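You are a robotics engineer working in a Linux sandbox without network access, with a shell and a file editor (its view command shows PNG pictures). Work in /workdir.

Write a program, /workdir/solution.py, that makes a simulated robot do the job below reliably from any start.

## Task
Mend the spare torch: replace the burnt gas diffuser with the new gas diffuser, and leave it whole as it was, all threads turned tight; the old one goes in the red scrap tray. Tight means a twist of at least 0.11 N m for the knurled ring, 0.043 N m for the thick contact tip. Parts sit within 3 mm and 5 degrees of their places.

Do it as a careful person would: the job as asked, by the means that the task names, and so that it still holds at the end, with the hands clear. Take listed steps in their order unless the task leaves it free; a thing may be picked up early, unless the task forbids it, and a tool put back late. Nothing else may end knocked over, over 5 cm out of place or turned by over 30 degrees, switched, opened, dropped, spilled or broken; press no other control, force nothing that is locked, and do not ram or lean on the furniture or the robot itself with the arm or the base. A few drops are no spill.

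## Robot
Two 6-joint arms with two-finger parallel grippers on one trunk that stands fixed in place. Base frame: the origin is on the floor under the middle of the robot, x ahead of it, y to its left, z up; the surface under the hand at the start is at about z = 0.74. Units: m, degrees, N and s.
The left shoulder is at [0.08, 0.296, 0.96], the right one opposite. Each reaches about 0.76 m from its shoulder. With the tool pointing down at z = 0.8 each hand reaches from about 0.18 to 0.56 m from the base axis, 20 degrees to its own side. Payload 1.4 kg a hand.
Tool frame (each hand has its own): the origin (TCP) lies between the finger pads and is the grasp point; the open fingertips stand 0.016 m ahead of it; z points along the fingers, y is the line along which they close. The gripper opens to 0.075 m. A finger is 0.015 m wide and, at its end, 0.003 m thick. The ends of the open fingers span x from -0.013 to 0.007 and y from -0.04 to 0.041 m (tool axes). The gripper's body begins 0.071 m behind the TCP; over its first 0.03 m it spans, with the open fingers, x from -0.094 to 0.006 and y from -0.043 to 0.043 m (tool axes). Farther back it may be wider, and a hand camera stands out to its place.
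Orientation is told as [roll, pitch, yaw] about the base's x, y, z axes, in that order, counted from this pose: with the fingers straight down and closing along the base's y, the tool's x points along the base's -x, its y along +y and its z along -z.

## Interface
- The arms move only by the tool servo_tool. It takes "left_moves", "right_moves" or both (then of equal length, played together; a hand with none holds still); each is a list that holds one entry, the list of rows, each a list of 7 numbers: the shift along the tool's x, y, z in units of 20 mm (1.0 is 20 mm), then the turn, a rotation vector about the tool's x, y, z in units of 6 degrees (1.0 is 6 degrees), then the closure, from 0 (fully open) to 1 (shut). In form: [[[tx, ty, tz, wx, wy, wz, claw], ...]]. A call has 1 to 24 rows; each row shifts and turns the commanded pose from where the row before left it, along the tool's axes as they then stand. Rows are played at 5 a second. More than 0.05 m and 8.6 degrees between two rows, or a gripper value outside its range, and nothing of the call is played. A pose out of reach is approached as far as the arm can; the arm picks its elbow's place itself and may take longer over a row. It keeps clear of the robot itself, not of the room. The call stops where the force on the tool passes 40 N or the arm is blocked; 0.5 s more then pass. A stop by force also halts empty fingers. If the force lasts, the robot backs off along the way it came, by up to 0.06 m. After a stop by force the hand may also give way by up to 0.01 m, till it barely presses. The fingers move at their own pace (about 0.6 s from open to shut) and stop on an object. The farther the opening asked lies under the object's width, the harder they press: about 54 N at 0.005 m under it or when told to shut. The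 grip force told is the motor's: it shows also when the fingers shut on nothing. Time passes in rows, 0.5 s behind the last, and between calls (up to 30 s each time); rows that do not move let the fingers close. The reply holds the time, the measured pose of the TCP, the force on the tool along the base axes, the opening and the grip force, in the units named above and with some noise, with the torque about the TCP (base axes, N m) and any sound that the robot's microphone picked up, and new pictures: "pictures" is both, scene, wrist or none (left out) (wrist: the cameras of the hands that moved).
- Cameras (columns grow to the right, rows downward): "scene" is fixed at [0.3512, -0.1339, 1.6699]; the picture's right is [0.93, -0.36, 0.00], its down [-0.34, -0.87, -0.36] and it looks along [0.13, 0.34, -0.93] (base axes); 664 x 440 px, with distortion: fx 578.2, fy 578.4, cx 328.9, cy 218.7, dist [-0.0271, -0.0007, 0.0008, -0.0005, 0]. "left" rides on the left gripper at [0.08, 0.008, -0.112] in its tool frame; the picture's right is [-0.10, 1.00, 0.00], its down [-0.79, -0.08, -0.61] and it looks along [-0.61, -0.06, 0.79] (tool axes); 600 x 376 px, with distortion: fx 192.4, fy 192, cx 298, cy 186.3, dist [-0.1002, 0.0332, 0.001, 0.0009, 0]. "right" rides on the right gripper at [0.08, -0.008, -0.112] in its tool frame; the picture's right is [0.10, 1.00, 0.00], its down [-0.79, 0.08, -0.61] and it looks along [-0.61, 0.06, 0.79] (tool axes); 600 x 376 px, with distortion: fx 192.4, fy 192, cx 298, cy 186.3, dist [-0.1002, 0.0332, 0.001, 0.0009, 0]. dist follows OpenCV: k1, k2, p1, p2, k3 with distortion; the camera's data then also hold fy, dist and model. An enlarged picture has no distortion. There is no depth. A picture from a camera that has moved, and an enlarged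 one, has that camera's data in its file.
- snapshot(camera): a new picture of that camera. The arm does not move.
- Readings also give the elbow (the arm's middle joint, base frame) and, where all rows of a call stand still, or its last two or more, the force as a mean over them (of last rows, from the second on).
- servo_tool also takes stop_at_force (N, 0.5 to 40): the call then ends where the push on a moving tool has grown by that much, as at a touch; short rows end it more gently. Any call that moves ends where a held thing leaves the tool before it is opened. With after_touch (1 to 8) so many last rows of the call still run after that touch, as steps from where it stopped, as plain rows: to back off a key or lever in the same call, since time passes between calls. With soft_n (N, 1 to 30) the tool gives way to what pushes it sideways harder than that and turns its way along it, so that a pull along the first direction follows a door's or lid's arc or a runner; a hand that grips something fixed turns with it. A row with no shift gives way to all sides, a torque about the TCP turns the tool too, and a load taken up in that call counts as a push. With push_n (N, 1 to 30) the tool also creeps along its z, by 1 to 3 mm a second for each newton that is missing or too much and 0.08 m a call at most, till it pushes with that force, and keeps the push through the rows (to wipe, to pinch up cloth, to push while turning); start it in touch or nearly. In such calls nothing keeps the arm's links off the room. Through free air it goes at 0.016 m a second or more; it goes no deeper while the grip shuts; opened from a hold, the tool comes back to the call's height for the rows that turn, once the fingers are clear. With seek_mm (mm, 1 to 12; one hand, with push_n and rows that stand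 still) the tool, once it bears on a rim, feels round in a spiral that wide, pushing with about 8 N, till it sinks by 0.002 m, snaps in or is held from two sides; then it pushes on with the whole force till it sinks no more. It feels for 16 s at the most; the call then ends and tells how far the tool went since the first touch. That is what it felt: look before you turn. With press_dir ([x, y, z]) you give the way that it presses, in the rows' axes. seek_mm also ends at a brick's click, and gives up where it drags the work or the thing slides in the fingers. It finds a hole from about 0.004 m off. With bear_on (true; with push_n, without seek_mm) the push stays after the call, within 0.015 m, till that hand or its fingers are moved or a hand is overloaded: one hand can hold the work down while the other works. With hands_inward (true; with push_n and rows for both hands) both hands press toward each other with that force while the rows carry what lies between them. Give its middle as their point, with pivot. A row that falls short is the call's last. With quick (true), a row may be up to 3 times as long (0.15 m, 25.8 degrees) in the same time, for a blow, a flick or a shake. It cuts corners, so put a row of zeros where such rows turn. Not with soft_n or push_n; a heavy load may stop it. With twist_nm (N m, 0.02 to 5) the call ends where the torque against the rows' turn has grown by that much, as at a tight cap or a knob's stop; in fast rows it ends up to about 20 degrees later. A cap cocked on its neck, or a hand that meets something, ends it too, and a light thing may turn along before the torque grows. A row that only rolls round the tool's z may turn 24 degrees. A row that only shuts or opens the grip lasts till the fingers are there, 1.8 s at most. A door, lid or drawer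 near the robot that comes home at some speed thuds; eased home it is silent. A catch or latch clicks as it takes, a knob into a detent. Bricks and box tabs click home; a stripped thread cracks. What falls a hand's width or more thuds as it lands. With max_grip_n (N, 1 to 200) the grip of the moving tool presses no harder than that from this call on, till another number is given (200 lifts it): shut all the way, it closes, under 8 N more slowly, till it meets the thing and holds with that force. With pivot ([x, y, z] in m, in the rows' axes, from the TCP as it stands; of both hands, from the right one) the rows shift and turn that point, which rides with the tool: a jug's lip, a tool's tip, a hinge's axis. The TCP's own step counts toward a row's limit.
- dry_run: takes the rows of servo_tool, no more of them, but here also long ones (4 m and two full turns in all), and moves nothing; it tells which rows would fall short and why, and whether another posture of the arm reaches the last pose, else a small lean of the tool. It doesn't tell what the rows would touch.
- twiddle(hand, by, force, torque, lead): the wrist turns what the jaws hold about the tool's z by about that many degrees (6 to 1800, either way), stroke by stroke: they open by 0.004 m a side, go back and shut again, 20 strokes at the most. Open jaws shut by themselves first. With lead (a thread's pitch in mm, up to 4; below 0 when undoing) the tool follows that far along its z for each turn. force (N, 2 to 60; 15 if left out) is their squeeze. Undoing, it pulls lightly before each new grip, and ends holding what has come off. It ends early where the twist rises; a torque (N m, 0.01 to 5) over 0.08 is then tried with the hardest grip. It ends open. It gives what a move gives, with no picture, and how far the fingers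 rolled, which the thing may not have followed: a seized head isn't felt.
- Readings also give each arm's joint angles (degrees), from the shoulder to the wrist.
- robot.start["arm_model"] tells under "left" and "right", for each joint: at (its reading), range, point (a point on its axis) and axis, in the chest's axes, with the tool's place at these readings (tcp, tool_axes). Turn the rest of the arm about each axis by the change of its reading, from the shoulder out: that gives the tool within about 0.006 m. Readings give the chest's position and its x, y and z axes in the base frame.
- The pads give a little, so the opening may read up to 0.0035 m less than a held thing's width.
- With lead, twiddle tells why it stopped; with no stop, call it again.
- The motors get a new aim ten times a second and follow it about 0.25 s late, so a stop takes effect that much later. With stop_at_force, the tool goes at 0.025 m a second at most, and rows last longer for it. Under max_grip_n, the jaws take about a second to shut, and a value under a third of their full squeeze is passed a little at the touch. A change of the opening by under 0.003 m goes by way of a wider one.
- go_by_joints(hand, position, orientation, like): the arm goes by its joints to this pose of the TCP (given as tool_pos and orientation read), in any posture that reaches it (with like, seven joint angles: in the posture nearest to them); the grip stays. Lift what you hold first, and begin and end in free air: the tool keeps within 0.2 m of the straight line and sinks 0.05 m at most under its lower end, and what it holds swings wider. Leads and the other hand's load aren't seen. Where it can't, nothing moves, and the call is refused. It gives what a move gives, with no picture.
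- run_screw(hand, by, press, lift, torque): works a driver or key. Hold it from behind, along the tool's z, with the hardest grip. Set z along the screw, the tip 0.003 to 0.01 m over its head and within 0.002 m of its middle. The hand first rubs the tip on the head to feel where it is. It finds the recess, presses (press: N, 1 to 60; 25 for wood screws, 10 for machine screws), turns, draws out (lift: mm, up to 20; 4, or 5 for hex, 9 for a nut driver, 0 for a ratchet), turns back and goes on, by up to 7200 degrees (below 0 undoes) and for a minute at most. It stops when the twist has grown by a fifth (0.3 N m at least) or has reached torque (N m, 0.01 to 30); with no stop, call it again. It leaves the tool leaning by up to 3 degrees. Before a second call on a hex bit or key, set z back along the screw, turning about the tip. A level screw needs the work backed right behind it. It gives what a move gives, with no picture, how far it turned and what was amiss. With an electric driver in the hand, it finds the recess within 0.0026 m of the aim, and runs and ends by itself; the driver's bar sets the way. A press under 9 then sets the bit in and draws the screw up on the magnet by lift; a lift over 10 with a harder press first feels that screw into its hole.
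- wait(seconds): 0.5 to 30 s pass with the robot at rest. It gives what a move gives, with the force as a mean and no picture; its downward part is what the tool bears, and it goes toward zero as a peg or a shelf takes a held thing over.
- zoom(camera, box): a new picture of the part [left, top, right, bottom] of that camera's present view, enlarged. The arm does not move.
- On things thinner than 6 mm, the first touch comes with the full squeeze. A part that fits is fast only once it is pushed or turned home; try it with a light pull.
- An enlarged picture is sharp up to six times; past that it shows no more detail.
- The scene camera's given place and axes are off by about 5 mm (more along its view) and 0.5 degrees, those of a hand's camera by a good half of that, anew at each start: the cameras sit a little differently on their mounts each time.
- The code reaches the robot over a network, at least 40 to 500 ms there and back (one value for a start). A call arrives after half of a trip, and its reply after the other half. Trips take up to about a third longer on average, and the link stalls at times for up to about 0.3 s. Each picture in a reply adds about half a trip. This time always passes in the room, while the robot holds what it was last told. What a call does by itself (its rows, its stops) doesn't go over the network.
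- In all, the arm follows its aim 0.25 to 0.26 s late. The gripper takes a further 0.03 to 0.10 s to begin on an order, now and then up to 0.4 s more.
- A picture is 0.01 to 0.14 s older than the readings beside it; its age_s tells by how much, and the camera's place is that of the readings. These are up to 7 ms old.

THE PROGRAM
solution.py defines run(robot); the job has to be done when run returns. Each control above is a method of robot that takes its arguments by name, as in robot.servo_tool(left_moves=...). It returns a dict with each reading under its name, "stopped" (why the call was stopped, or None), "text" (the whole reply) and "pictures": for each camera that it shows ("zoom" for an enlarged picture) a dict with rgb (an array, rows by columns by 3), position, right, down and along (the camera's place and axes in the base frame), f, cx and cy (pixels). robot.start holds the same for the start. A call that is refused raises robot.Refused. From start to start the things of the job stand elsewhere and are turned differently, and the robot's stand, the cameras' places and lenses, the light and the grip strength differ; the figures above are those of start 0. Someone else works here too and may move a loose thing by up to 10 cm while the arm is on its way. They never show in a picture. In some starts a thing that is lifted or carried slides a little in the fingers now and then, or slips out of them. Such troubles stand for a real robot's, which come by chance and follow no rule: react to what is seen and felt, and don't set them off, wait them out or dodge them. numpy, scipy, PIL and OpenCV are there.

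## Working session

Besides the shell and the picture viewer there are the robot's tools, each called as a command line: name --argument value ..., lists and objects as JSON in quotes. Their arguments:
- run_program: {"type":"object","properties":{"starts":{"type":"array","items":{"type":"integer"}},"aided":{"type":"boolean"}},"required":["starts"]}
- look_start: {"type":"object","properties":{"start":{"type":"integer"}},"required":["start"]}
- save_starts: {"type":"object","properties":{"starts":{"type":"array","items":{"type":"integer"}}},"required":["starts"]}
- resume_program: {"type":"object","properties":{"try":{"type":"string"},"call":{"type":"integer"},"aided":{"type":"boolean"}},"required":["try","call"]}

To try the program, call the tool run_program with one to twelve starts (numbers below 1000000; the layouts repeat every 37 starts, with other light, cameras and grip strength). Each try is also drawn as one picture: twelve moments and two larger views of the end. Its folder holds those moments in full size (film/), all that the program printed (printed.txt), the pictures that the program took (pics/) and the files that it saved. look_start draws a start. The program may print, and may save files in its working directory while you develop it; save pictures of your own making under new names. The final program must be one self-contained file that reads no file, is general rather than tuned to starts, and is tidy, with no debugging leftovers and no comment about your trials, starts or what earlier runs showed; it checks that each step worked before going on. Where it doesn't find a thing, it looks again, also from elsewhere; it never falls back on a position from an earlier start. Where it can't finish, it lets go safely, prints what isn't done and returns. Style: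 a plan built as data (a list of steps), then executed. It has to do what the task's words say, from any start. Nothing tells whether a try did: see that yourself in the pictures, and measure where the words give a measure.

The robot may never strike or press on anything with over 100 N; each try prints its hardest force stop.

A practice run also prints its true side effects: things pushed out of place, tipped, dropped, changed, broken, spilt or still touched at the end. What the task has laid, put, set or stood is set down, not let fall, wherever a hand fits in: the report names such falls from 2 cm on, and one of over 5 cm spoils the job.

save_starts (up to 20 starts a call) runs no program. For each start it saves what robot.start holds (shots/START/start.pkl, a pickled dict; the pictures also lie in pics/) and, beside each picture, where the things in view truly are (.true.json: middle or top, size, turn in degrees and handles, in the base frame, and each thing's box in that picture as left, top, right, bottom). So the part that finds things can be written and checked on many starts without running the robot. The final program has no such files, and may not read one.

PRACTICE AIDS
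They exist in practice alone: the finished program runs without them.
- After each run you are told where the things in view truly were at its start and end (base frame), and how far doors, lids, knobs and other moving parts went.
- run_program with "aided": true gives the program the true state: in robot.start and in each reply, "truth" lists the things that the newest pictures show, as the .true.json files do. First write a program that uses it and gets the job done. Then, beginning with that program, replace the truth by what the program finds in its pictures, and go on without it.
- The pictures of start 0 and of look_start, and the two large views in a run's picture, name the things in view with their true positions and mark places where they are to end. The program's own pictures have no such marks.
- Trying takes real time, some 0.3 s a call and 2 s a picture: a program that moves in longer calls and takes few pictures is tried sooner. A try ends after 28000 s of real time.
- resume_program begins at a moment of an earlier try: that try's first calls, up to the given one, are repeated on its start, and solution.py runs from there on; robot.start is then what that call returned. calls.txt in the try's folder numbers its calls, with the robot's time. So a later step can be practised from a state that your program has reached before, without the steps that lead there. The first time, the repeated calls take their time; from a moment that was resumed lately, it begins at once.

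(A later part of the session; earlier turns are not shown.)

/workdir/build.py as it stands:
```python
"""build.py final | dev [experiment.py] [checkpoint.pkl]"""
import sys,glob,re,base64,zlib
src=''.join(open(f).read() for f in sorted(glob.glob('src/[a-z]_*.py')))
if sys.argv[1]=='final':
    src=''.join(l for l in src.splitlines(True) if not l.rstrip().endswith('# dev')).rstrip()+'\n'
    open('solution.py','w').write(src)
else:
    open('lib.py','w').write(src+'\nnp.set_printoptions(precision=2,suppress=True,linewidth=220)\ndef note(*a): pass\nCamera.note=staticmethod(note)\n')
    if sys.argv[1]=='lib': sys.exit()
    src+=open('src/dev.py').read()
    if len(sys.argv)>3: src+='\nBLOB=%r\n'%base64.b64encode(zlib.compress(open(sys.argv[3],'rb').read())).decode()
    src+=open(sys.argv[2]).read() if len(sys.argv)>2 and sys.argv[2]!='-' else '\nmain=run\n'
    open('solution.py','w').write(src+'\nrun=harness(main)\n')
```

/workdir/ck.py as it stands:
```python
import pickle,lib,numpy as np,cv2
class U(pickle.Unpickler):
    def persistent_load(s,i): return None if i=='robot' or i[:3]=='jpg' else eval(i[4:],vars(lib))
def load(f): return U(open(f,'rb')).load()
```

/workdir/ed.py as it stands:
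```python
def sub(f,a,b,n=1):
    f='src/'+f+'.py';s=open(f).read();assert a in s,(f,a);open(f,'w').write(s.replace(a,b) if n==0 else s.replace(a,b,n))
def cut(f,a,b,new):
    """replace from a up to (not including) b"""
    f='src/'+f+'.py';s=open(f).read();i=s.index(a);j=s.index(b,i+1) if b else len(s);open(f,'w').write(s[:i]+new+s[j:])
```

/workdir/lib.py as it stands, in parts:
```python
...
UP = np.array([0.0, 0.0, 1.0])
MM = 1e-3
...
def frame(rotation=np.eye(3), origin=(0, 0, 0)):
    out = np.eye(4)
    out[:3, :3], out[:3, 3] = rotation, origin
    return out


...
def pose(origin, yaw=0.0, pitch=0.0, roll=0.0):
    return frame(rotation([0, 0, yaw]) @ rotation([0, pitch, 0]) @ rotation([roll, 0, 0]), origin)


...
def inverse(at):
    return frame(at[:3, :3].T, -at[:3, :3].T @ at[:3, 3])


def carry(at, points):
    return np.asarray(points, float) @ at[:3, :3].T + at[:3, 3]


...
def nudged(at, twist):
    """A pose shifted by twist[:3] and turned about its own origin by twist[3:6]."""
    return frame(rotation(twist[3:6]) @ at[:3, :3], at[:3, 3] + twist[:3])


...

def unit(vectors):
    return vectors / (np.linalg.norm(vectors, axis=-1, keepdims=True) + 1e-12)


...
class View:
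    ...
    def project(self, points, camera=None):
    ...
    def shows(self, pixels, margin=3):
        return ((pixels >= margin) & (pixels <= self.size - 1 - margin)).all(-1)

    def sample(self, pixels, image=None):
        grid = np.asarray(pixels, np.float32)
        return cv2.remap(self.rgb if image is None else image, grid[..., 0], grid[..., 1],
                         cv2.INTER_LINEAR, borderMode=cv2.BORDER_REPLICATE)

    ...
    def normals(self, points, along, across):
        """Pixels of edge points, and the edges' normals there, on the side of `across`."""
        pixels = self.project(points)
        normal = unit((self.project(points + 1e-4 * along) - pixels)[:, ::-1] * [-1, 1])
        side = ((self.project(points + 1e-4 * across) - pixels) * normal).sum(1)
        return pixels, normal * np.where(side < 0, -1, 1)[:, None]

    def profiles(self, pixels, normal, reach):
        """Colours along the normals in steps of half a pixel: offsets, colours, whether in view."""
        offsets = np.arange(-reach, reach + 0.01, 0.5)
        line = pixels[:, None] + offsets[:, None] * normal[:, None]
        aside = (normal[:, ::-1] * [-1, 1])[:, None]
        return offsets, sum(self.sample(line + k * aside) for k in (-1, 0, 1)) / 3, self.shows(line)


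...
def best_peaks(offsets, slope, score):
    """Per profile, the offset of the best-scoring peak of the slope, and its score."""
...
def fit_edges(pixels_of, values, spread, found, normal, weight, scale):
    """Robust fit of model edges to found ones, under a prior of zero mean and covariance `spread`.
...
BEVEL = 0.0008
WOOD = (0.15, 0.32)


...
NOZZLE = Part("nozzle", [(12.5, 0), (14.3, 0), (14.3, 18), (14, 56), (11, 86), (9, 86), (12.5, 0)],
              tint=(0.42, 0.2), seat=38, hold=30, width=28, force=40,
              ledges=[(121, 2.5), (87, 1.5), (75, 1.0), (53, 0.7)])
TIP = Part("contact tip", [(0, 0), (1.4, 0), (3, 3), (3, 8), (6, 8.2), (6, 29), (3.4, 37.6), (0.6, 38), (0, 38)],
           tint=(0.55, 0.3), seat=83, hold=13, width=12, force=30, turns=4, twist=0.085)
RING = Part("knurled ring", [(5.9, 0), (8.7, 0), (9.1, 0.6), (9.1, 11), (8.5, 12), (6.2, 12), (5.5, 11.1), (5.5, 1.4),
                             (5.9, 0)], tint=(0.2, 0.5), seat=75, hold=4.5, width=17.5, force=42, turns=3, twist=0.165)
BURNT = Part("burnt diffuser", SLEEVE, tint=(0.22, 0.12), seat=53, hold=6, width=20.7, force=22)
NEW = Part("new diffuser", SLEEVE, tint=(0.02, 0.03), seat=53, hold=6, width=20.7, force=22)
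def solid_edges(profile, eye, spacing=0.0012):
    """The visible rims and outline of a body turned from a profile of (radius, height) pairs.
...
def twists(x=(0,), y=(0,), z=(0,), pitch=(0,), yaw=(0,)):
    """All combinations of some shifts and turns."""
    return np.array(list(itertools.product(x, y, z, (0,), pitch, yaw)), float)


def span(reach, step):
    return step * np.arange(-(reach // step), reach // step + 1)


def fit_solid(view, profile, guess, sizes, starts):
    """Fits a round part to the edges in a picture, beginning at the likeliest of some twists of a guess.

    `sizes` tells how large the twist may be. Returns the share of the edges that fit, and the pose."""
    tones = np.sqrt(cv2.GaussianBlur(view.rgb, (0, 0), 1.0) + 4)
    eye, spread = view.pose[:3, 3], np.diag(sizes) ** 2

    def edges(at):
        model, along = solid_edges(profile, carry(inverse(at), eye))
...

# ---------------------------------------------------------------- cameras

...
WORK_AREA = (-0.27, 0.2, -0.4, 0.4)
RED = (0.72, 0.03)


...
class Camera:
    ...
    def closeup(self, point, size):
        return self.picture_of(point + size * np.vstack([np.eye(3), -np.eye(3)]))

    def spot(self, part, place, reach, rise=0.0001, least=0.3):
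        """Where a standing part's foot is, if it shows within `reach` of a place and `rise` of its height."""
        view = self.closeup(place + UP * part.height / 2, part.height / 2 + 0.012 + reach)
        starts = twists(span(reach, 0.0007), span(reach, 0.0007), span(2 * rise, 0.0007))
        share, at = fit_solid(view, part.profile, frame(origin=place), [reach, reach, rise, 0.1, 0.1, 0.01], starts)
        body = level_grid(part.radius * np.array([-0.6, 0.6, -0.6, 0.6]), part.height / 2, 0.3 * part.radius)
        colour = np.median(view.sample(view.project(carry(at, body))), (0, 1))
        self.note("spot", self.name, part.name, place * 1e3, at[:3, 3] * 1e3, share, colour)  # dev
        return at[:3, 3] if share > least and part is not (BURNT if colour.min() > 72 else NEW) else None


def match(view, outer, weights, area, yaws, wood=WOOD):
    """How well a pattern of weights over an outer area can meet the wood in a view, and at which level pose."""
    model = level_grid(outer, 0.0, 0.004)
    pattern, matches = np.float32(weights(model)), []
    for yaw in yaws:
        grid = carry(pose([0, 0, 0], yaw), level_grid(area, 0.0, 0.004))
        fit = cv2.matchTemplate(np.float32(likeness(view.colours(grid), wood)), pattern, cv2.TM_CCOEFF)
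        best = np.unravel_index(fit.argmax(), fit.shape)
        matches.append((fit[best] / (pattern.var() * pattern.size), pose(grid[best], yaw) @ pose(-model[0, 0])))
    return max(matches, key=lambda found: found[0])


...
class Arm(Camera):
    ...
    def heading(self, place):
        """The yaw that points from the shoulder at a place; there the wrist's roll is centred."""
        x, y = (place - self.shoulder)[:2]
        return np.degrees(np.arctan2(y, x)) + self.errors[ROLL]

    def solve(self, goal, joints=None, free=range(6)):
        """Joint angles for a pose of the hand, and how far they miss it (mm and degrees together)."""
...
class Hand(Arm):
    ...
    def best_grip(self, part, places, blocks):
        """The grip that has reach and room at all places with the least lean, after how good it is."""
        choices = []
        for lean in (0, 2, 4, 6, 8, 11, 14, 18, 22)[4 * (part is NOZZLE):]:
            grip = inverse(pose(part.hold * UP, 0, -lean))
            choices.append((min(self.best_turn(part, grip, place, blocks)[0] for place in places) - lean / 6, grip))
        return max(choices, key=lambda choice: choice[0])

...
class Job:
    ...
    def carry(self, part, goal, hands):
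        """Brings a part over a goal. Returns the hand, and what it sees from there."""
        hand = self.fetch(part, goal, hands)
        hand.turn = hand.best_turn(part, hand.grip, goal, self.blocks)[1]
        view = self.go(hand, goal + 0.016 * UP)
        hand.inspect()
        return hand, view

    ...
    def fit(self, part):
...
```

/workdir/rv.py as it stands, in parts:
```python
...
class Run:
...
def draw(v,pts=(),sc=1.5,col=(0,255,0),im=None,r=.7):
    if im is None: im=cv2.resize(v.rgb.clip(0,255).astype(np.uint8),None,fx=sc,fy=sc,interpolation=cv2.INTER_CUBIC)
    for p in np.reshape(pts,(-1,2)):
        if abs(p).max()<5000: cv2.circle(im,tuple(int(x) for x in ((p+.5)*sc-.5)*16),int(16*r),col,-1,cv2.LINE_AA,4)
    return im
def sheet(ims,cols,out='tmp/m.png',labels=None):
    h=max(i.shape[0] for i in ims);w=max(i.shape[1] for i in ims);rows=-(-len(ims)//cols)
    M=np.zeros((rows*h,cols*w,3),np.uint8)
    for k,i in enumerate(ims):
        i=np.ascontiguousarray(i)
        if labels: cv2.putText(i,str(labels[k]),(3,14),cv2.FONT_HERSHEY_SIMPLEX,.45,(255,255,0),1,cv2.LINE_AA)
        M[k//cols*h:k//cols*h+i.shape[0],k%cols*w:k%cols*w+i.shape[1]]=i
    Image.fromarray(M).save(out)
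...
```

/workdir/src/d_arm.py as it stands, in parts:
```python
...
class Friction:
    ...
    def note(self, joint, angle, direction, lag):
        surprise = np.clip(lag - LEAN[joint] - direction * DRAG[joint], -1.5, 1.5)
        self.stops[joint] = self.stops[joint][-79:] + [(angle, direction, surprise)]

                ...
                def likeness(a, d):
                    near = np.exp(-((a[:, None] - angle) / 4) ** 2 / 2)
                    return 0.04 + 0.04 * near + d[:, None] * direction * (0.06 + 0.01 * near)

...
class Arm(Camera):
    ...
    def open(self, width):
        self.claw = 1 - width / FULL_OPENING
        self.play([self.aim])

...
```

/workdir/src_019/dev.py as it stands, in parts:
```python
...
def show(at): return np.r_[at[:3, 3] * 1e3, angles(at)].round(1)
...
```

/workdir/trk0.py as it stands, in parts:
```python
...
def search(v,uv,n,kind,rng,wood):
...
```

View /workdir/runs/020_start18/film.png

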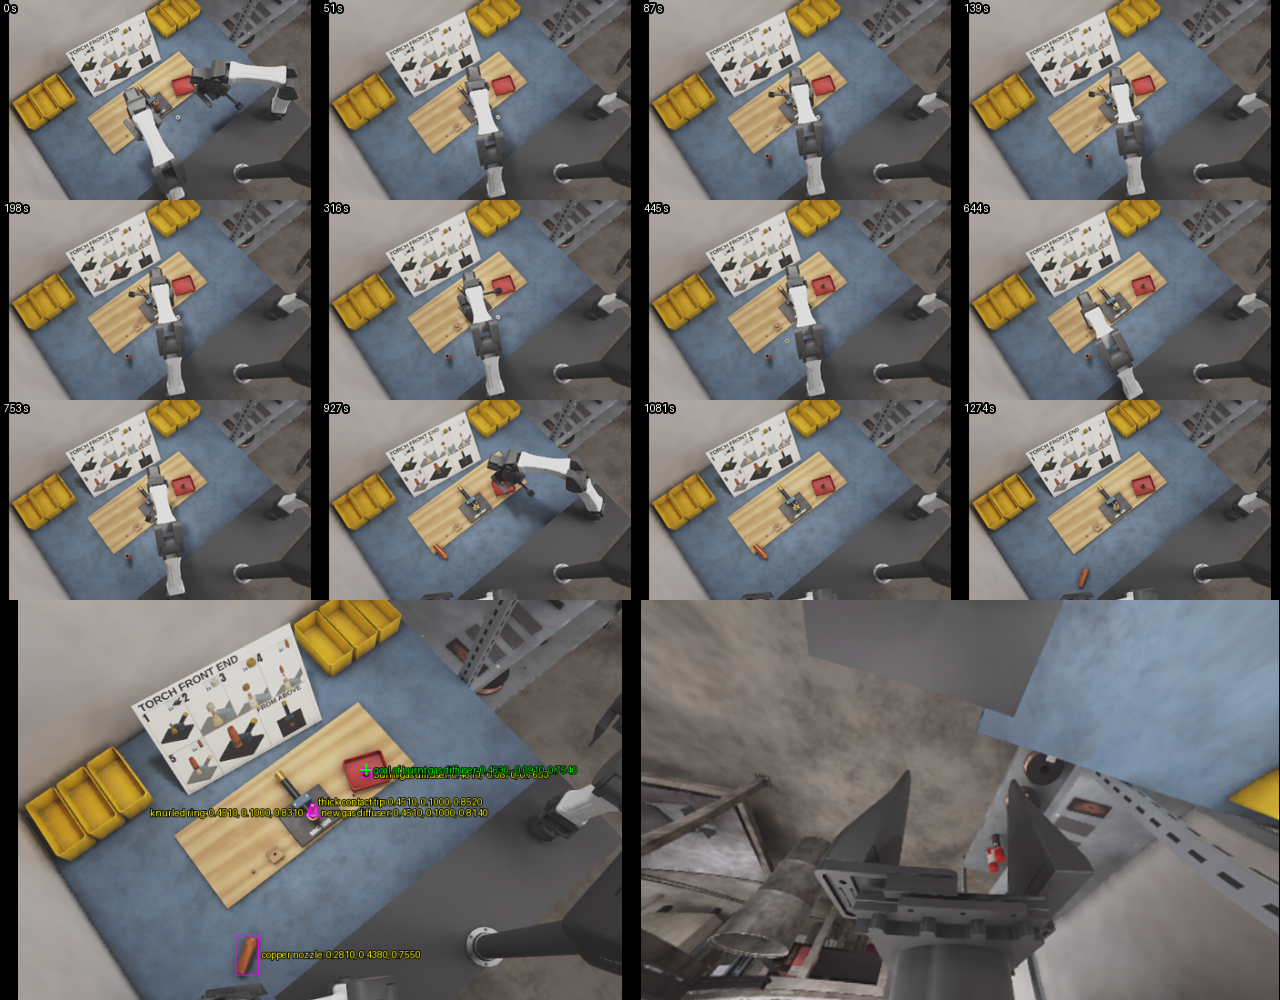

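```bash
cd /workdir && python3 build.py lib && python3 - <<'E'
import ck
from lib import *
job,_=ck.load('runs/020_start18/ck_s12.pkl');h=job.main
print(h.shoulder)
for place in ([-.11,.26,.01],[-.12,.12,.01],[-.12,-.06,.01],[-.017,.136,.025],[.06,.16,.02]):
    place=np.array(place);print(place,np.linalg.norm((place-h.shoulder)[:2]).round(2))
    for turn in (0,45,70,90,-90):
        ok=[]
        for lean in (-45,-30,0,30,45,60):
            q,m=h.solve(pose(place,h.heading(place)+turn,lean),h.chain.home)
            ok.append('%4d,%4d,%4d%s'%(q[2],q[3],q[5],'  ' if m<4 else ' X'))
        print('  %4d'%turn,'|'.join(ok))
E
```

```text
[-0.39  0.2   0.17]
[-0.11  0.26  0.01] 0.29
     0  172, -83,   0 X| 165, -35,   0  | 132,  14,   0  |  97,  54,   0  |  77,  73,   0  |  52,  86,   0 X
    45  158, -25,  58  | 152, -10,  53  | 132,  17,  43  | 105,  47,  31  |  90,  63,  25  |  73,  81,  19  
    70  135,  23, 102  | 138,  16,  87  | 132,  21,  67  | 116,  37,  50  | 105,  50,  42  |  92,  64,  32  
    90  117,  52, 114 X| 126,  36, 112  | 132,  24,  87  | 126,  28,  68  | 119,  35,  58  | 109,  46,  46  
   -90  118,  49,-114 X| 126,  36,-110  | 132,  24, -86  | 126,  28, -67  | 119,  35, -57  | 109,  47, -45  
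[-0.12  0.12  0.01] 0.28
     0  172, -84,   2 X| 166, -36,   2  | 133,  14,   1  |  98,  53,   1  |  79,  72,   1  |  55,  86,   0 X
    45  158, -22,  62  | 153,  -9,  56  | 133,  17,  44  | 107,  46,  32  |  92,  62,  26  |  75,  79,  19  
    70  134,  25, 104  | 138,  18,  89  | 133,  20,  68  | 118,  36,  51  | 107,  48,  42  |  94,  63,  33  
    90  117,  53, 114 X| 126,  37, 113  | 133,  24,  89  | 128,  27,  69  | 121,  34,  58  | 111,  45,  47  
   -90  120,  48,-114 X| 127,  35,-109  | 133,  23, -85  | 126,  28, -65  | 119,  36, -55  | 109,  48, -44  
[-0.12 -0.06  0.01] 0.37
     0  156, -63,   2  | 143, -28,   2  | 107,  24,   1  |  58,  73,   1  |  22,  86,   1 X|  22,  86,   0 X
    45  138, -22,  51  | 130,  -4,  51  | 107,  27,  45  |  73,  62,  35  |  48,  84,  29  |  22,  86,  23 X
    70  113,  25,  92  | 115,  23,  83  | 107,  31,  69  |  89,  49,  56  |  76,  62,  48  |  58,  80,  38  
    90   91,  60, 114 X| 100,  46, 108  | 107,  34,  89  | 103,  36,  74  |  96,  43,  66  |  86,  54,  56  
   -90   94,  55,-114  | 102,  43,-104  | 107,  34, -85  | 100,  38, -71  |  93,  46, -62  |  82,  58, -52  
[-0.02  0.14  0.03] 0.38
     0  157, -58,   1  | 143, -24,   1  | 106,  27,   1  |  58,  75,   0  |  22,  86,   0 X|  22,  86,   0 X
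    45  139, -20,  49  | 130,  -1,  49  | 106,  30,  44  |  73,  64,  34  |  48,  86,  28  |  22,  86,  22 X
    70  114,  26,  91  | 115,  25,  82  | 106,  33,  68  |  88,  52,  55  |  75,  65,  47  |  58,  82,  37  
    90   91,  61, 114 X| 100,  47, 107  | 106,  37,  89  | 102,  39,  74  |  96,  46,  65  |  86,  56,  55  
   -90   94,  58,-114 X| 101,  46,-105  | 106,  36, -86  | 101,  40, -71  |  94,  47, -63  |  84,  58, -53  
[0.06 0.16 0.02] 0.45
     0  139, -49,   0  | 124, -17,   0  |  82,  36,   0  |  22,  86,   0 X|  22,  86,   0 X|  22,  86,   0 X
    45  122, -17,  44  | 112,   3,  47  |  82,  39,  44  |  22,  86,  35 X|  22,  86,  31 X|  22,  86,  25 X
    70   95,  29,  84  |  94,  31,  78  |  82,  43,  68  |  57,  66,  57  |  30,  86,  49  |  22,  86,  42 X
    90   65,  70, 114  |  75,  56, 104  |  82,  46,  89  |  77,  50,  76  |  69,  56,  69  |  57,  68,  59  
   -90   67,  68,-114  |  76,  55,-102  |  82,  46, -87  |  76,  50, -74  |  68,  57, -67  |  55,  70, -58  
```

```bash
cd /workdir && python3 - <<'E'
from ed import *
cut('c_parts','def fit_solid','# ---------------------------------------------------------------- cameras','''def shown_edges(view, profile, at):
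    """The edges of a round part that a view shows: points in the part's frame, pixels and normals."""
    eye = view.pose[:3, 3]
    model, along = solid_edges(profile, carry(inverse(at), eye))
    keep = view.shows(view.project(carry(at, model)))
    model, along = model[keep], along[keep] @ at[:3, :3].T
    return (model, *view.normals(carry(at, model), along, np.cross(carry(at, model) - eye, along)))


def likeliest(view, profile, guess, starts, blur=1.0):
    """The one of some twists of a guess that lays a part's edges on the strongest ones, after their strength."""
    tones = np.sqrt(cv2.GaussianBlur(view.rgb, (0, 0), blur) + 4)
    model, _, normal = shown_edges(view, profile, guess)
    if len(model) < 20:
        return 0.0, np.zeros(6)
    strengths = []
    for some in np.array_split(starts, len(starts) // 1000 + 1):
        turns = Rotation.from_rotvec(np.radians(some[:, 3:])).as_matrix() @ guess[:3, :3]
        pixels = view.project(model @ turns.transpose(0, 2, 1) + (guess[:3, 3] + some[:, :3])[:, None])
        step = view.sample(pixels + 2 * blur * normal, tones) - view.sample(pixels - 2 * blur * normal, tones)
        strengths += list(np.tanh(np.linalg.norm(step, axis=-1) / 1.5).mean(1))
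    return max(strengths), starts[np.argmax(strengths)]


def fit_solid(view, profile, guess, sizes, starts):
    """Fits a round part to the edges in a picture, beginning at the likeliest of some twists of a guess.

    `sizes` tells how large the twist may be. Returns the share of the edges that fit, and the pose."""
    values, spread = likeliest(view, profile, guess, starts)[1], np.diag(sizes) ** 2
    for reach in (8, 4, 3):
        model, pixels, normal = shown_edges(view, profile, nudged(guess, values))
        if len(model) < 20:
            return 0.0, guess
        offsets, colours, shown = view.profiles(pixels, normal, reach + 3)
        slope = 2 * np.linalg.norm(ndimage.gaussian_filter1d(np.sqrt(colours + 4), 2.0, axis=1, order=1), axis=-1)
        good = shown & (slope > 0.12) & (abs(offsets) <= reach)
        offset, score = best_peaks(offsets, slope, good * np.tanh(slope / 0.6) / (1 + 2 * (offsets / reach) ** 2))
        values, _, miss = fit_edges(lambda v: view.project(carry(nudged(guess, v), model)), values, spread,
                                    pixels + offset[:, None] * normal, normal, 0.3 * score, max(1.2, reach / 3))
    return np.mean((score > 0) & (abs(miss) < 1.5)), nudged(guess, values)


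def fit_standing(view, part, place, reach, rise=0.0001, tilt=0.1):
    starts = twists(span(reach, 0.0007), span(reach, 0.0007), span(2 * rise, 0.0007))
    return fit_solid(view, part.profile, frame(origin=place), [reach, reach, rise, tilt, tilt, 0.01], starts)


def fit_lying(view, part, place, reach):
    """Fits a part that lies on its side, with its middle within `reach` of a place."""
    profile, step = part.profile - [0, part.height / 2], max(part.height / 30, 0.0009)
    blur = 0.6 * step * view.focal[0] / np.linalg.norm(view.pose[:3, 3] - place)
    rough = []
    for yaw in range(0, 360, 10):
        guess = pose(place + part.radius * UP, yaw, 90)
        strength, twist = likeliest(view, profile, guess, twists(span(reach, step), span(reach, step)), blur)
        rough.append((strength, nudged(guess, twist)))
    starts = twists(span(1.1 * step, step / 4), span(1.1 * step, step / 4), yaw=span(6, 1.5))
    share, middle = best(fit_solid(view, profile, guess, [0.005, 0.005, 0.003, 6, 6, 6], starts)
                         for _, guess in sorted(rough, key=lambda found: -found[0])[:8])
    return share, middle @ pose(-part.height / 2 * UP)


def mistaken(view, part, at):
    """Whether what shows at a pose is the other diffuser."""
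    across = span(0.61 * part.radius, 0.3 * part.radius)
    body = carry(at, UP * part.height / 2) + twists(across, across)[None, :, :3]
    return part is (BURNT if np.median(view.sample(view.project(body)), (0, 1)).min() > 72 else NEW)


''')
cut('c_parts','    def spot(','def match(','''    def spot(self, part, place, reach, rise=0.0001, tilt=0.1, least=0.3):
        """Where a standing part's foot is, if it shows within `reach` of a place and `rise` of its height."""
        view = self.closeup(place + UP * part.height / 2, part.height / 2 + 0.012 + reach)
        share, at = fit_standing(view, part, place, reach, rise, tilt)
        self.note("spot", self.name, part.name, place * 1e3, show(at), share)  # dev
        return at[:3, 3] if share > least and not mistaken(view, part, at) else None

    def make_out(self, part, place):
        """The pose of a part, if it stands or lies near a place."""
        reach = max(part.radius + 0.004, part.height / 4)
        view = self.closeup(place + UP * part.height / 3, 0.7 * part.height + 0.008 + reach)
        share, at = best(fit(view, part, place, reach) for fit in (fit_standing, fit_lying))
        self.note("make_out", self.name, part.name, place * 1e3, at[:3, 3] * 1e3, at[:3, 2], share)  # dev
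        return at if share > 0.55 and not mistaken(view, part, at) else None


''')
sub('a_base','''def unit(''','''def best(choices):
    """The choice whose first entry, its merit, is highest."""
    return max(choices, key=lambda choice: choice[0])


def unit(''')
sub('c_parts','max(matches, key=lambda found: found[0])','best(matches)',0)
sub('e_hand','max(choices, key=lambda choice: choice[0])','best(choices)',0)
E
python3 build.py lib; cat > tmp/l1.py <<'E'
import sys,re,time;sys.path.insert(0,'.')
from rv import *
R=Run('020_start18');ims=[];lab=[]
for l in open(R.dir+'/dbg.txt'):
    m=re.search(r'p(\d+) \S+ spot (\w+) nozzle \[(.*?)\]',l)
    if not m or not 136<int(m[1])<200: continue
    v=R.view(int(m[1]));place=np.array(m[3].split(),float)*MM;t=time.time()
    a=fit_standing(v,NOZZLE,place,.0215);b=fit_lying(v,NOZZLE,place,.0215)
    if max(a[0],b[0])>.38:
        print(m[1],m[2],place*1e3,'%.2f %.2f'%(a[0],b[0]),carry(b[1],UP*.043)*1e3,b[1][:3,2],'%.1fs'%(time.time()-t))
        ims.append(draw(v,shown_edges(v,NOZZLE.profile,b[1])[1],sc=.45));lab.append(m[1])
sheet(ims[:12],4,labels=lab)
E
python3 tmp/l1.py
```

```text
137 scene [-110.85  258.95  -10.  ] 0.42 0.40 [-90.64 271.63   4.78] [-0.98 -0.09 -0.19] 1.1s
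138 scene [   1.5 -179.5    0. ] 0.27 0.46 [ -10.15 -171.15   14.64] [-0.43 -0.9   0.02] 1.1s
139 scene [-85.5 273.5 -10. ] 0.42 0.40 [-75.5  273.59   4.73] [-0.99 -0.08 -0.1 ] 1.1s
140 scene [ 7.5 -4.  11.8] 0.45 0.51 [-9.03  0.5  25.86] [ 0.97 -0.24  0.03] 1.1s
144 left [85.5 21.5  0. ] 0.25 0.46 [87.06 -0.05 14.76] [-1.   -0.   -0.01] 1.1s
146 left [-33.  -52.   11.8] 0.25 0.65 [-13.87 -39.6   24.53] [1.   0.   0.05] 1.0s
147 left [-18.  144.5   0. ] 0.30 0.53 [ -9.87 139.46   8.34] [ 1.   -0.    0.07] 0.9s
149 left [-110.85  258.95  -10.  ] 0.00 0.95 [-95.8  246.36   4.32] [-1.    0.   -0.08] 0.3s
150 left [-28.5 165.5   0. ] 0.26 0.45 [-45.46 145.81  13.3 ] [-1.    0.05  0.04] 0.9s
154 left [-27. 215.   0.] 0.16 0.42 [-39.07 229.68  14.47] [ 0.14 -0.99 -0.  ] 0.9s
156 left [-110.85  258.95  -10.  ] 0.42 0.39 [-91.68 272.28   6.82] [-0.99 -0.1  -0.13] 1.0s
157 left [-96. 278. -10.] 0.41 0.44 [-75.38 274.49   8.6 ] [-1.   -0.08  0.  ] 1.0s
161 left [-60.  216.5 -10. ] 0.09 0.48 [-45.77 233.52   4.67] [ 0.11 -0.99 -0.  ] 1.0s
163 left [-110.85  258.95  -10.  ] 0.24 0.47 [-91.83 271.22   6.33] [-0.98 -0.14 -0.13] 0.8s
164 left [-60. 134. -10.] 0.20 0.47 [-46.4  128.27   3.33] [-0. -1.  0.] 1.0s
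166 left [ 46.5 -28.   11.8] 0.33 0.51 [67.26 -9.65 26.71] [-0.32 -0.95 -0.03] 1.0s
167 left [-91.5 257.  -10. ] 0.23 0.44 [-76.3  274.83   6.02] [-0.98 -0.2   0.01] 1.0s
168 left [-69.  258.5 -10. ] 0.20 0.52 [-59.43 277.04   7.99] [ 0.98  0.19 -0.01] 1.0s
176 right [-25.5 108.5   0. ] 0.16 0.52 [-9.99 85.37 16.33] [ 1.   -0.02  0.02] 0.9s
177 right [-34.5  38.   11.8] 0.19 0.42 [-22.34  33.19  24.15] [ 0.94 -0.33  0.03] 1.0s
181 right [-110.85  258.95  -10.  ] 0.00 0.68 [-95.71 235.22   1.48] [-1.  -0.  -0.1] 0.5s
185 right [ -22.5 -131.5    0. ] 0.22 0.45 [ -10.18 -144.98   14.83] [-1.   -0.   -0.09] 1.0s
186 right [ -31.5 -173.5    0. ] 0.35 0.50 [ -10.14 -162.15   14.63] [1.   0.   0.09] 1.0s
191 right [-61.5  39.5 -10. ] 0.22 0.44 [-39.06  49.75   4.11] [-0.05  1.    0.02] 1.0s
192 right [-51.  102.5   0. ] 0.22 0.48 [-52.67 118.76  13.24] [-0.02  1.    0.  ] 1.0s
```

View /workdir/tmp/m.png

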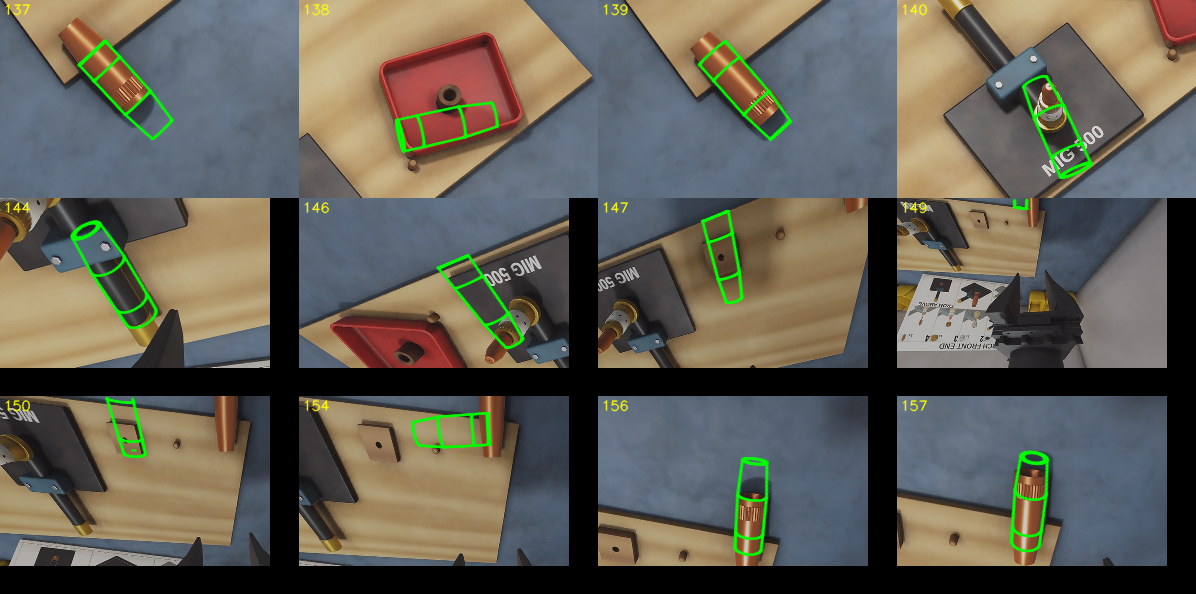

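```bash
cd /workdir && python3 - <<'E'
from ed import *
cut('c_parts','def shown_edges','# ---------------------------------------------------------------- cameras','''def shown_edges(view, profile, at):
    """The edges of a round part that face a camera: points in the part's frame, pixels and normals."""
    eye = view.pose[:3, 3]
    model, along = solid_edges(profile, carry(inverse(at), eye))
    points, along = carry(at, model), along @ at[:3, :3].T
    return (model, *view.normals(points, along, np.cross(points - eye, along)))


def likeliest(view, profile, guess, starts, blur=1.0, mask=None):
    """The one of some twists of a guess that lays a part's edges on the strongest ones, after their strength.

    With a mask, edges count only as far as the mask fills them."""
    tones = np.sqrt(cv2.GaussianBlur(view.rgb, (0, 0), blur) + 4)
    model, _, normal = shown_edges(view, profile, guess)
    strengths = []
    for some in np.array_split(starts, len(starts) // 1000 + 1):
        turns = Rotation.from_rotvec(np.radians(some[:, 3:])).as_matrix() @ guess[:3, :3]
        pixels = view.project(model @ turns.transpose(0, 2, 1) + (guess[:3, 3] + some[:, :3])[:, None])
        step = view.sample(pixels + 2 * blur * normal, tones) - view.sample(pixels - 2 * blur * normal, tones)
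        strength = np.tanh(np.linalg.norm(step, axis=-1) / 1.5).mean(1)
        strengths += list(strength if mask is None else strength * filling(view, pixels, mask) ** 2)
    return max(strengths), starts[np.argmax(strengths)]


def filling(view, outlines, mask):
    """The mean of a mask just within each of some outlines."""
    inner = 0.82 * outlines + 0.18 * outlines.mean(1, keepdims=True)
    return (view.sample(inner, mask) * view.shows(inner)).mean(1)


def colour_mask(view, part):
    """How far each pixel goes with a part's hue rather than with that of board, tray, plate or table."""
    own, *others = (likeness(cv2.blur(view.rgb, (3, 3)), tint) for tint in (part.tint, WOOD, RED, GREY, BLUE))
    return np.float32(np.minimum(own / (np.max(others, 0) + 0.01), 1))


def fit_solid(view, profile, guess, sizes, starts):
    """Fits a round part to the edges in a picture, beginning at the likeliest of some twists of a guess.

    `sizes` tells how large the twist may be. Returns the share of the edges that fit, and the pose."""
    values, spread = likeliest(view, profile, guess, starts)[1], np.diag(sizes) ** 2
    for reach in (8, 4, 3):
        model, pixels, normal = shown_edges(view, profile, nudged(guess, values))
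        offsets, colours, shown = view.profiles(pixels, normal, reach + 3)
        slope = 2 * np.linalg.norm(ndimage.gaussian_filter1d(np.sqrt(colours + 4), 2.0, axis=1, order=1), axis=-1)
        good = shown & (slope > 0.12) & (abs(offsets) <= reach)
        offset, score = best_peaks(offsets, slope, good * np.tanh(slope / 0.6) / (1 + 2 * (offsets / reach) ** 2))
        values, _, miss = fit_edges(lambda v: view.project(carry(nudged(guess, v), model)), values, spread,
                                    pixels + offset[:, None] * normal, normal, 0.3 * score, max(1.2, reach / 3))
    return np.mean((score > 0) & (abs(miss) < 1.5)), nudged(guess, values)


def fit_standing(view, part, place, reach, rise=0.0001, tilt=0.1):
    starts = twists(span(reach, 0.0007), span(reach, 0.0007), span(2 * rise, 0.0007))
    return fit_solid(view, part.profile, frame(origin=place), [reach, reach, rise, tilt, tilt, 0.01], starts)


def fits_lying(view, part, place, reach):
    """The likeliest fits of a part that lies on its side, with its middle within `reach` of a place."""
    profile, step = part.profile - [0, part.height / 2], max(part.height / 30, 0.0009)
    blur = 0.6 * step * view.focal[0] / np.linalg.norm(view.pose[:3, 3] - place)
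    starts, mask, rough = twists(span(reach, step), span(reach, step)), colour_mask(view, part), []
    for yaw in range(0, 360, 10):
        guess = pose(place + part.radius * UP, yaw, 90)
        strength, twist = likeliest(view, profile, guess, starts, blur, mask)
        rough.append((strength, nudged(guess, twist)))
    starts = twists(span(1.4 * step, step / 3), span(1.4 * step, step / 3), yaw=span(6, 1.5))
    for _, guess in sorted(rough, key=lambda found: -found[0])[:10]:
        share, middle = fit_solid(view, profile, guess, [0.005, 0.005, 0.005, 8, 8, 8], starts)
        yield share, middle @ pose(-part.height / 2 * UP)


def mistaken(view, part, at):
    """Whether what shows at a pose is the other diffuser."""
    across = span(0.61 * part.radius, 0.3 * part.radius)
    body = carry(at, UP * part.height / 2) + twists(across, across)[None, :, :3]
    return part is (BURNT if np.median(view.sample(view.project(body)), (0, 1)).min() > 72 else NEW)


def make_out(view, part, place):
    """The pose of a part that stands or lies near a place, after how well its edges and colour fit."""
    mask = colour_mask(view, part)
    fits = [fit_standing(view, part, place, part.radius + 0.004), *fits_lying(view, part, place, part.height / 2 + 0.003)]
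    return best((share * filling(view, shown_edges(view, part.profile, at)[1][None], mask)[0], at) for share, at in fits)


''')
sub('c_parts','RED = (0.72, 0.03)\n','')
sub('b_view','WOOD = (0.15, 0.32)\n','WOOD, RED, GREY, BLUE = (0.15, 0.32), (0.72, 0.03), (0.02, 0.02), (-0.16, -0.15)\n')
sub('c_parts','tint=(0.42, 0.2)','tint=(0.47, 0.3)')
E
python3 build.py lib; cat > tmp/l1.py <<'E'
import sys,re,time;sys.path.insert(0,'.')
from rv import *
import ck
R=Run('020_start18');ims=[];lab=[];job=ck.load(R.dir+'/ck_s12.pkl')[0];G={c.name:c.gains for c in [job.overview,*job.hands]}
for l in open(R.dir+'/dbg.txt'):
    m=re.search(r'p(\d+) \S+ spot (\w+) nozzle \[(.*?)\]',l)
    if not m or not 129<int(m[1])<200: continue
    v=R.view(int(m[1]));v.rgb*=G[m[2]];place=np.array(m[3].split(),float)*MM;t=time.time()
    b=make_out(v,NOZZLE,place)
    if b[0]>.15:
        print(m[1],m[2],place*1e3,'%.2f'%(b[0]),carry(b[1],UP*.043)*1e3,b[1][:3,2],'%.1fs'%(time.time()-t))
        ims.append(draw(v,shown_edges(v,NOZZLE.profile,b[1])[1][::2],sc=.45,r=.3));lab.append(m[1])
sheet(ims[:12],4,labels=lab)
E
python3 tmp/l1.py
```

```text
130 left [-110.06  259.88   -9.97] 0.79 [-110.12  259.76   33.02] [-0.  0.  1.] 2.9s
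137 scene [-110.85  258.95  -10.  ] 0.75 [-62.19 274.15  13.95] [0.98 0.1  0.14] 3.0s
138 scene [   1.5 -179.5    0. ] 0.18 [ -16.24 -211.4    13.65] [ 0.7   0.71 -0.01] 2.9s
139 scene [-85.5 273.5 -10. ] 0.74 [-62.27 274.19  14.01] [0.99 0.1  0.13] 2.9s
143 left [ 27. -70.   0.] 0.22 [  8.59 -93.73  12.61] [-0.87 -0.5   0.01] 2.8s
146 left [-33.  -52.   11.8] 0.25 [  0.09 -79.81  24.59] [-0.86 -0.51  0.05] 2.6s
147 left [-18.  144.5   0. ] 0.27 [  6.73 138.8   14.65] [ 1.   -0.02  0.07] 2.3s
149 left [-110.85  258.95  -10.  ] 0.23 [-61.12 275.2    8.7 ] [0.99 0.09 0.05] 2.1s
150 left [-28.5 165.5   0. ] 0.18 [  6.99 144.96  14.03] [1.   0.01 0.08] 2.6s
154 left [-27. 215.   0.] 0.19 [-39.33 248.95  15.3 ] [-0.07 -1.    0.03] 2.4s
156 left [-110.85  258.95  -10.  ] 0.48 [-61.46 275.25  11.13] [0.98 0.1  0.17] 2.6s
157 left [-96. 278. -10.] 0.56 [-59.76 275.47  10.39] [0.98 0.1  0.14] 2.6s
158 left [-61.5 158.  -10. ] 0.18 [-12.54 110.59   5.35] [-0.06 -1.    0.07] 2.5s
161 left [-60.  216.5 -10. ] 0.31 [-49.59 247.78   9.31] [ 0.11 -0.99 -0.06] 2.6s
163 left [-110.85  258.95  -10.  ] 0.68 [-60.29 276.25   9.5 ] [0.98 0.11 0.19] 2.5s
164 left [-60. 134. -10.] 0.16 [-12.   158.1   -0.13] [0.17 0.98 0.08] 2.6s
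165 left [126.  -71.5   0. ] 0.26 [132.4  -35.08  12.58] [0.51 0.86 0.  ] 2.6s
166 left [ 46.5 -28.   11.8] 0.26 [ 89.74 -45.79  26.21] [-0.91  0.41  0.01] 2.7s
167 left [-91.5 257.  -10. ] 0.48 [-60.73 278.32   7.23] [-0.99 -0.09 -0.09] 2.6s
168 left [-69.  258.5 -10. ] 0.62 [-59.43 275.48  12.76] [0.98 0.17 0.06] 2.5s
174 right [-110.85  258.95  -10.  ] 0.37 [-63.53 288.07   5.54] [-0.98 -0.15 -0.1 ] 2.5s
175 right [15.  50.  11.8] 0.28 [-5.52 94.45 24.29] [-0.93  0.36  0.02] 2.5s
176 right [-25.5 108.5   0. ] 0.37 [  0.6  110.98  11.41] [-0.94  0.34  0.  ] 2.4s
177 right [-34.5  38.   11.8] 0.28 [-9.06 84.41 22.64] [-0.94  0.34 -0.01] 2.5s
179 right [72. 47.  0.] 0.26 [64.01 88.14 11.74] [ 0.96 -0.29 -0.01] 2.4s
181 right [-110.85  258.95  -10.  ] 0.27 [-60.13 272.42   3.43] [-0.43 -0.9   0.01] 2.4s
183 right [18. 83.  0.] 0.32 [ -7.56 121.05  13.4 ] [-0.97  0.25 -0.  ] 2.4s
185 right [ -22.5 -131.5    0. ] 0.20 [ -12.13 -160.56   13.93] [-0.6   0.8   0.03] 2.4s
186 right [ -31.5 -173.5    0. ] 0.21 [ -11.74 -159.57   12.36] [-0.6   0.8   0.05] 2.4s
188 right [-110.85  258.95  -10.  ] 0.50 [-59.31 286.05   7.46] [0.94 0.35 0.08] 2.4s
192 right [-51.  102.5   0. ] 0.25 [-18.76 148.18  13.55] [ 0.05  1.   -0.05] 2.6s
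193 right [ -21.  -134.5    0. ] 0.22 [  -4.14 -157.02   13.38] [-0.48  0.88  0.02] 2.7s
197 right [ -40.5 -181.     0. ] 0.18 [  -0.04 -206.76   12.56] [ 0.36  0.93 -0.03] 2.8s
199 right [-60.  189.5 -10. ] 0.19 [-14.26 159.1    3.74] [-0.06 -1.   -0.01] 2.7s
```

View /workdir/tmp/m.png

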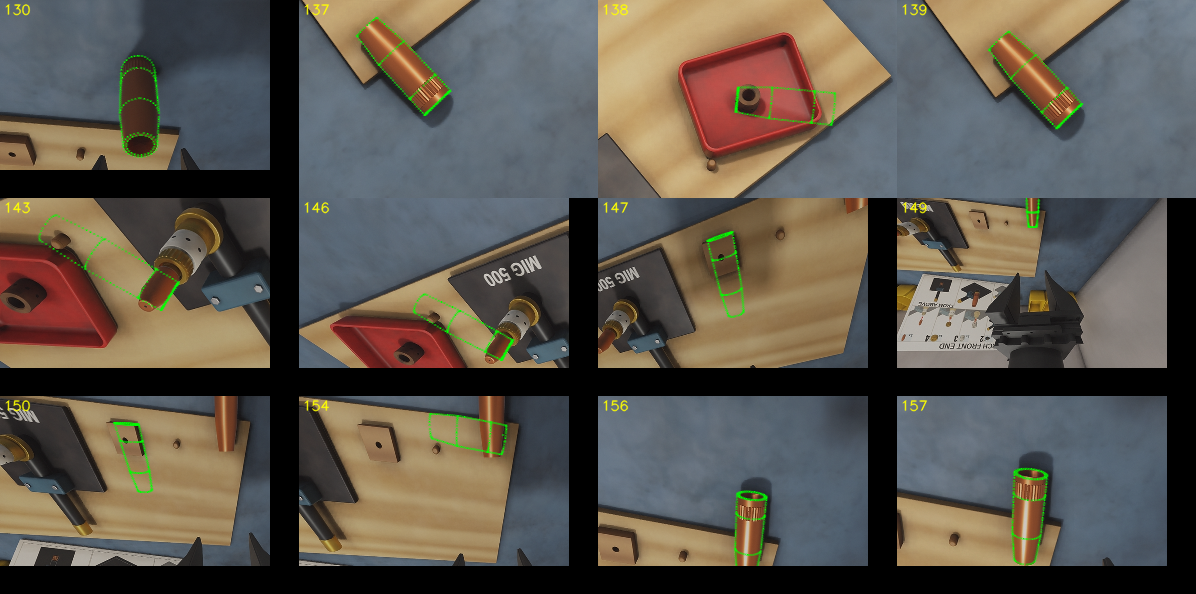

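```bash
cd /workdir && cat > tmp/l2.py <<'E'
import sys,re,time;sys.path.insert(0,'.')
from rv import *
import ck
P={p.name:p for p in (NOZZLE,TIP,RING,BURNT,NEW)}
for d in sorted(glob.glob('runs/%s'%sys.argv[1])):
    R=Run(d[5:]);job=ck.load(R.dir+'/ck_s6.pkl')[0];G={c.name:c.gains for c in [job.overview,*job.hands]};out=[];seen=set()
    for l in open(R.dir+'/dbg.txt'):
        m=re.search(r'p(\d+) \S+ spot (\w+) ([a-z ]+) \[(.*?)\] \[.*?\] ([\d.]+)',l)
        if not m or float(m[5])<.59 or (m[2],m[3]) in seen or m[2]=='right': continue
        place=np.array(m[4].split(),float)*MM
        if place[2]>.02 and (m[3][0]!='b' or m[2]!='scene'): continue
        seen.add((m[2],m[3]))
        v=R.view(int(m[1]));v.rgb*=G[m[2]];p=P[m[3]];mask=colour_mask(v,p)
        f=lambda x:x[0]*filling(v,shown_edges(v,p.profile,x[1])[1][None],mask)[0]
        a=fit_standing(v,p,place,p.radius+.004);b=max(map(f,fits_lying(v,p,place,p.height/2+.003)))
        out.append('%s-%s %.2f>%.2f/%.2f'%(m[2][0],m[3][:3],a[0],f(a),b))
    print(d[9:],' | '.join(out),flush=True)
E
(python3 tmp/l2.py '019_start[1-3]*' > tmp/o1.txt & python3 tmp/l2.py '019_start[4-9]*' > tmp/o2.txt; wait); cat tmp/o1.txt tmp/o2.txt
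```

```text
start1 s-new 0.84>0.84/0.58 | l-noz 0.79>0.71/0.36 | l-con 0.60>0.60/0.35 | l-knu 0.76>0.61/0.50 | s-noz 0.79>0.73/0.22 | s-con 0.87>0.84/0.27 | s-knu 0.79>0.59/0.53 | s-bur 0.87>0.65/0.60 | l-new 0.78>0.77/0.50
start10 s-new 0.87>0.86/0.51 | s-noz 0.77>0.68/0.25 | l-con 0.80>0.80/0.38 | l-knu 0.80>0.62/0.44 | s-con 0.81>0.80/0.29 | s-knu 0.77>0.53/0.49 | s-bur 0.81>0.62/0.61 | l-new 0.78>0.78/0.54 | l-noz 0.81>0.77/0.42
start11 s-new 0.91>0.85/0.43 | l-noz 0.76>0.68/0.39 | l-con 0.67>0.67/0.35 | l-knu 0.80>0.66/0.41 | s-noz 0.78>0.73/0.19 | s-con 0.76>0.63/0.23 | s-knu 0.83>0.56/0.53 | s-bur 0.79>0.59/0.65 | l-new 0.68>0.62/0.49
start12 s-new 0.85>0.83/0.43 | l-noz 0.83>0.76/0.40 | l-con 0.73>0.73/0.35 | l-knu 0.76>0.59/0.39 | s-noz 0.79>0.79/0.32 | s-con 0.87>0.87/0.34 | s-knu 0.88>0.63/0.46 | s-bur 0.77>0.61/0.50 | l-new 0.79>0.63/0.45
start2 s-new 0.85>0.74/0.46 | l-noz 0.76>0.69/0.39 | l-con 0.71>0.71/0.32 | l-knu 0.77>0.58/0.47 | s-noz 0.78>0.75/0.23 | s-con 0.75>0.69/0.23 | s-knu 0.74>0.51/0.41 | s-bur 0.75>0.56/0.58 | l-new 0.75>0.74/0.44
start3 s-new 0.86>0.75/0.41 | l-noz 0.68>0.60/0.39 | l-con 0.65>0.65/0.29 | s-con 0.75>0.64/0.21 | s-knu 0.58>0.38/0.41 | s-bur 0.72>0.57/0.49
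start4 s-new 0.87>0.80/0.41 | l-noz 0.72>0.66/0.37 | l-con 0.66>0.66/0.35 | s-noz 0.59>0.41/0.10 | s-con 0.80>0.68/0.22 | s-knu 0.69>0.47/0.42 | s-bur 0.80>0.62/0.46 | l-new 0.68>0.63/0.44 | l-knu 0.82>0.63/0.49
start40 s-new 0.86>0.76/0.59 | l-noz 0.81>0.72/0.36 | l-con 0.71>0.71/0.30 | l-knu 0.80>0.62/0.43 | s-noz 0.76>0.76/0.33 | s-con 0.81>0.80/0.64 | s-knu 0.93>0.85/0.49 | s-bur 0.90>0.76/0.57 | l-bur 0.75>0.67/0.36
start5 s-new 0.83>0.67/0.38 | l-noz 0.82>0.75/0.42 | l-con 0.70>0.70/0.34 | l-knu 0.75>0.60/0.41 | s-noz 0.24>0.02/0.01 | s-con 0.71>0.59/0.23 | s-knu 0.68>0.35/0.35 | s-bur 0.76>0.59/0.60 | l-new 0.76>0.61/0.44
start7 s-new 0.84>0.83/0.52 | l-noz 0.83>0.80/0.40 | l-con 0.73>0.73/0.38 | l-knu 0.82>0.67/0.45 | s-noz 0.71>0.58/0.15 | s-con 0.80>0.70/0.21 | s-knu 0.73>0.50/0.42 | s-bur 0.82>0.60/0.51 | l-new 0.82>0.81/0.47
start8 s-new 0.93>0.92/0.53 | l-noz 0.73>0.67/0.38 | l-con 0.72>0.72/0.34 | l-knu 0.74>0.56/0.39 | s-noz 0.78>0.78/0.48 | s-con 0.79>0.79/0.67 | s-knu 0.90>0.80/0.52 | s-bur 0.87>0.71/0.59 | l-bur 0.66>0.58/0.46 | l-new 0.75>0.75/0.59
start9 s-new 0.87>0.82/0.44 | l-noz 0.84>0.80/0.39 | l-con 0.78>0.78/0.37 | l-knu 0.75>0.60/0.48 | s-noz 0.66>0.49/0.15 | s-con 0.77>0.59/0.26 | s-knu 0.75>0.42/0.38 | s-bur 0.76>0.61/0.57 | l-bur 0.66>0.62/0.34
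```

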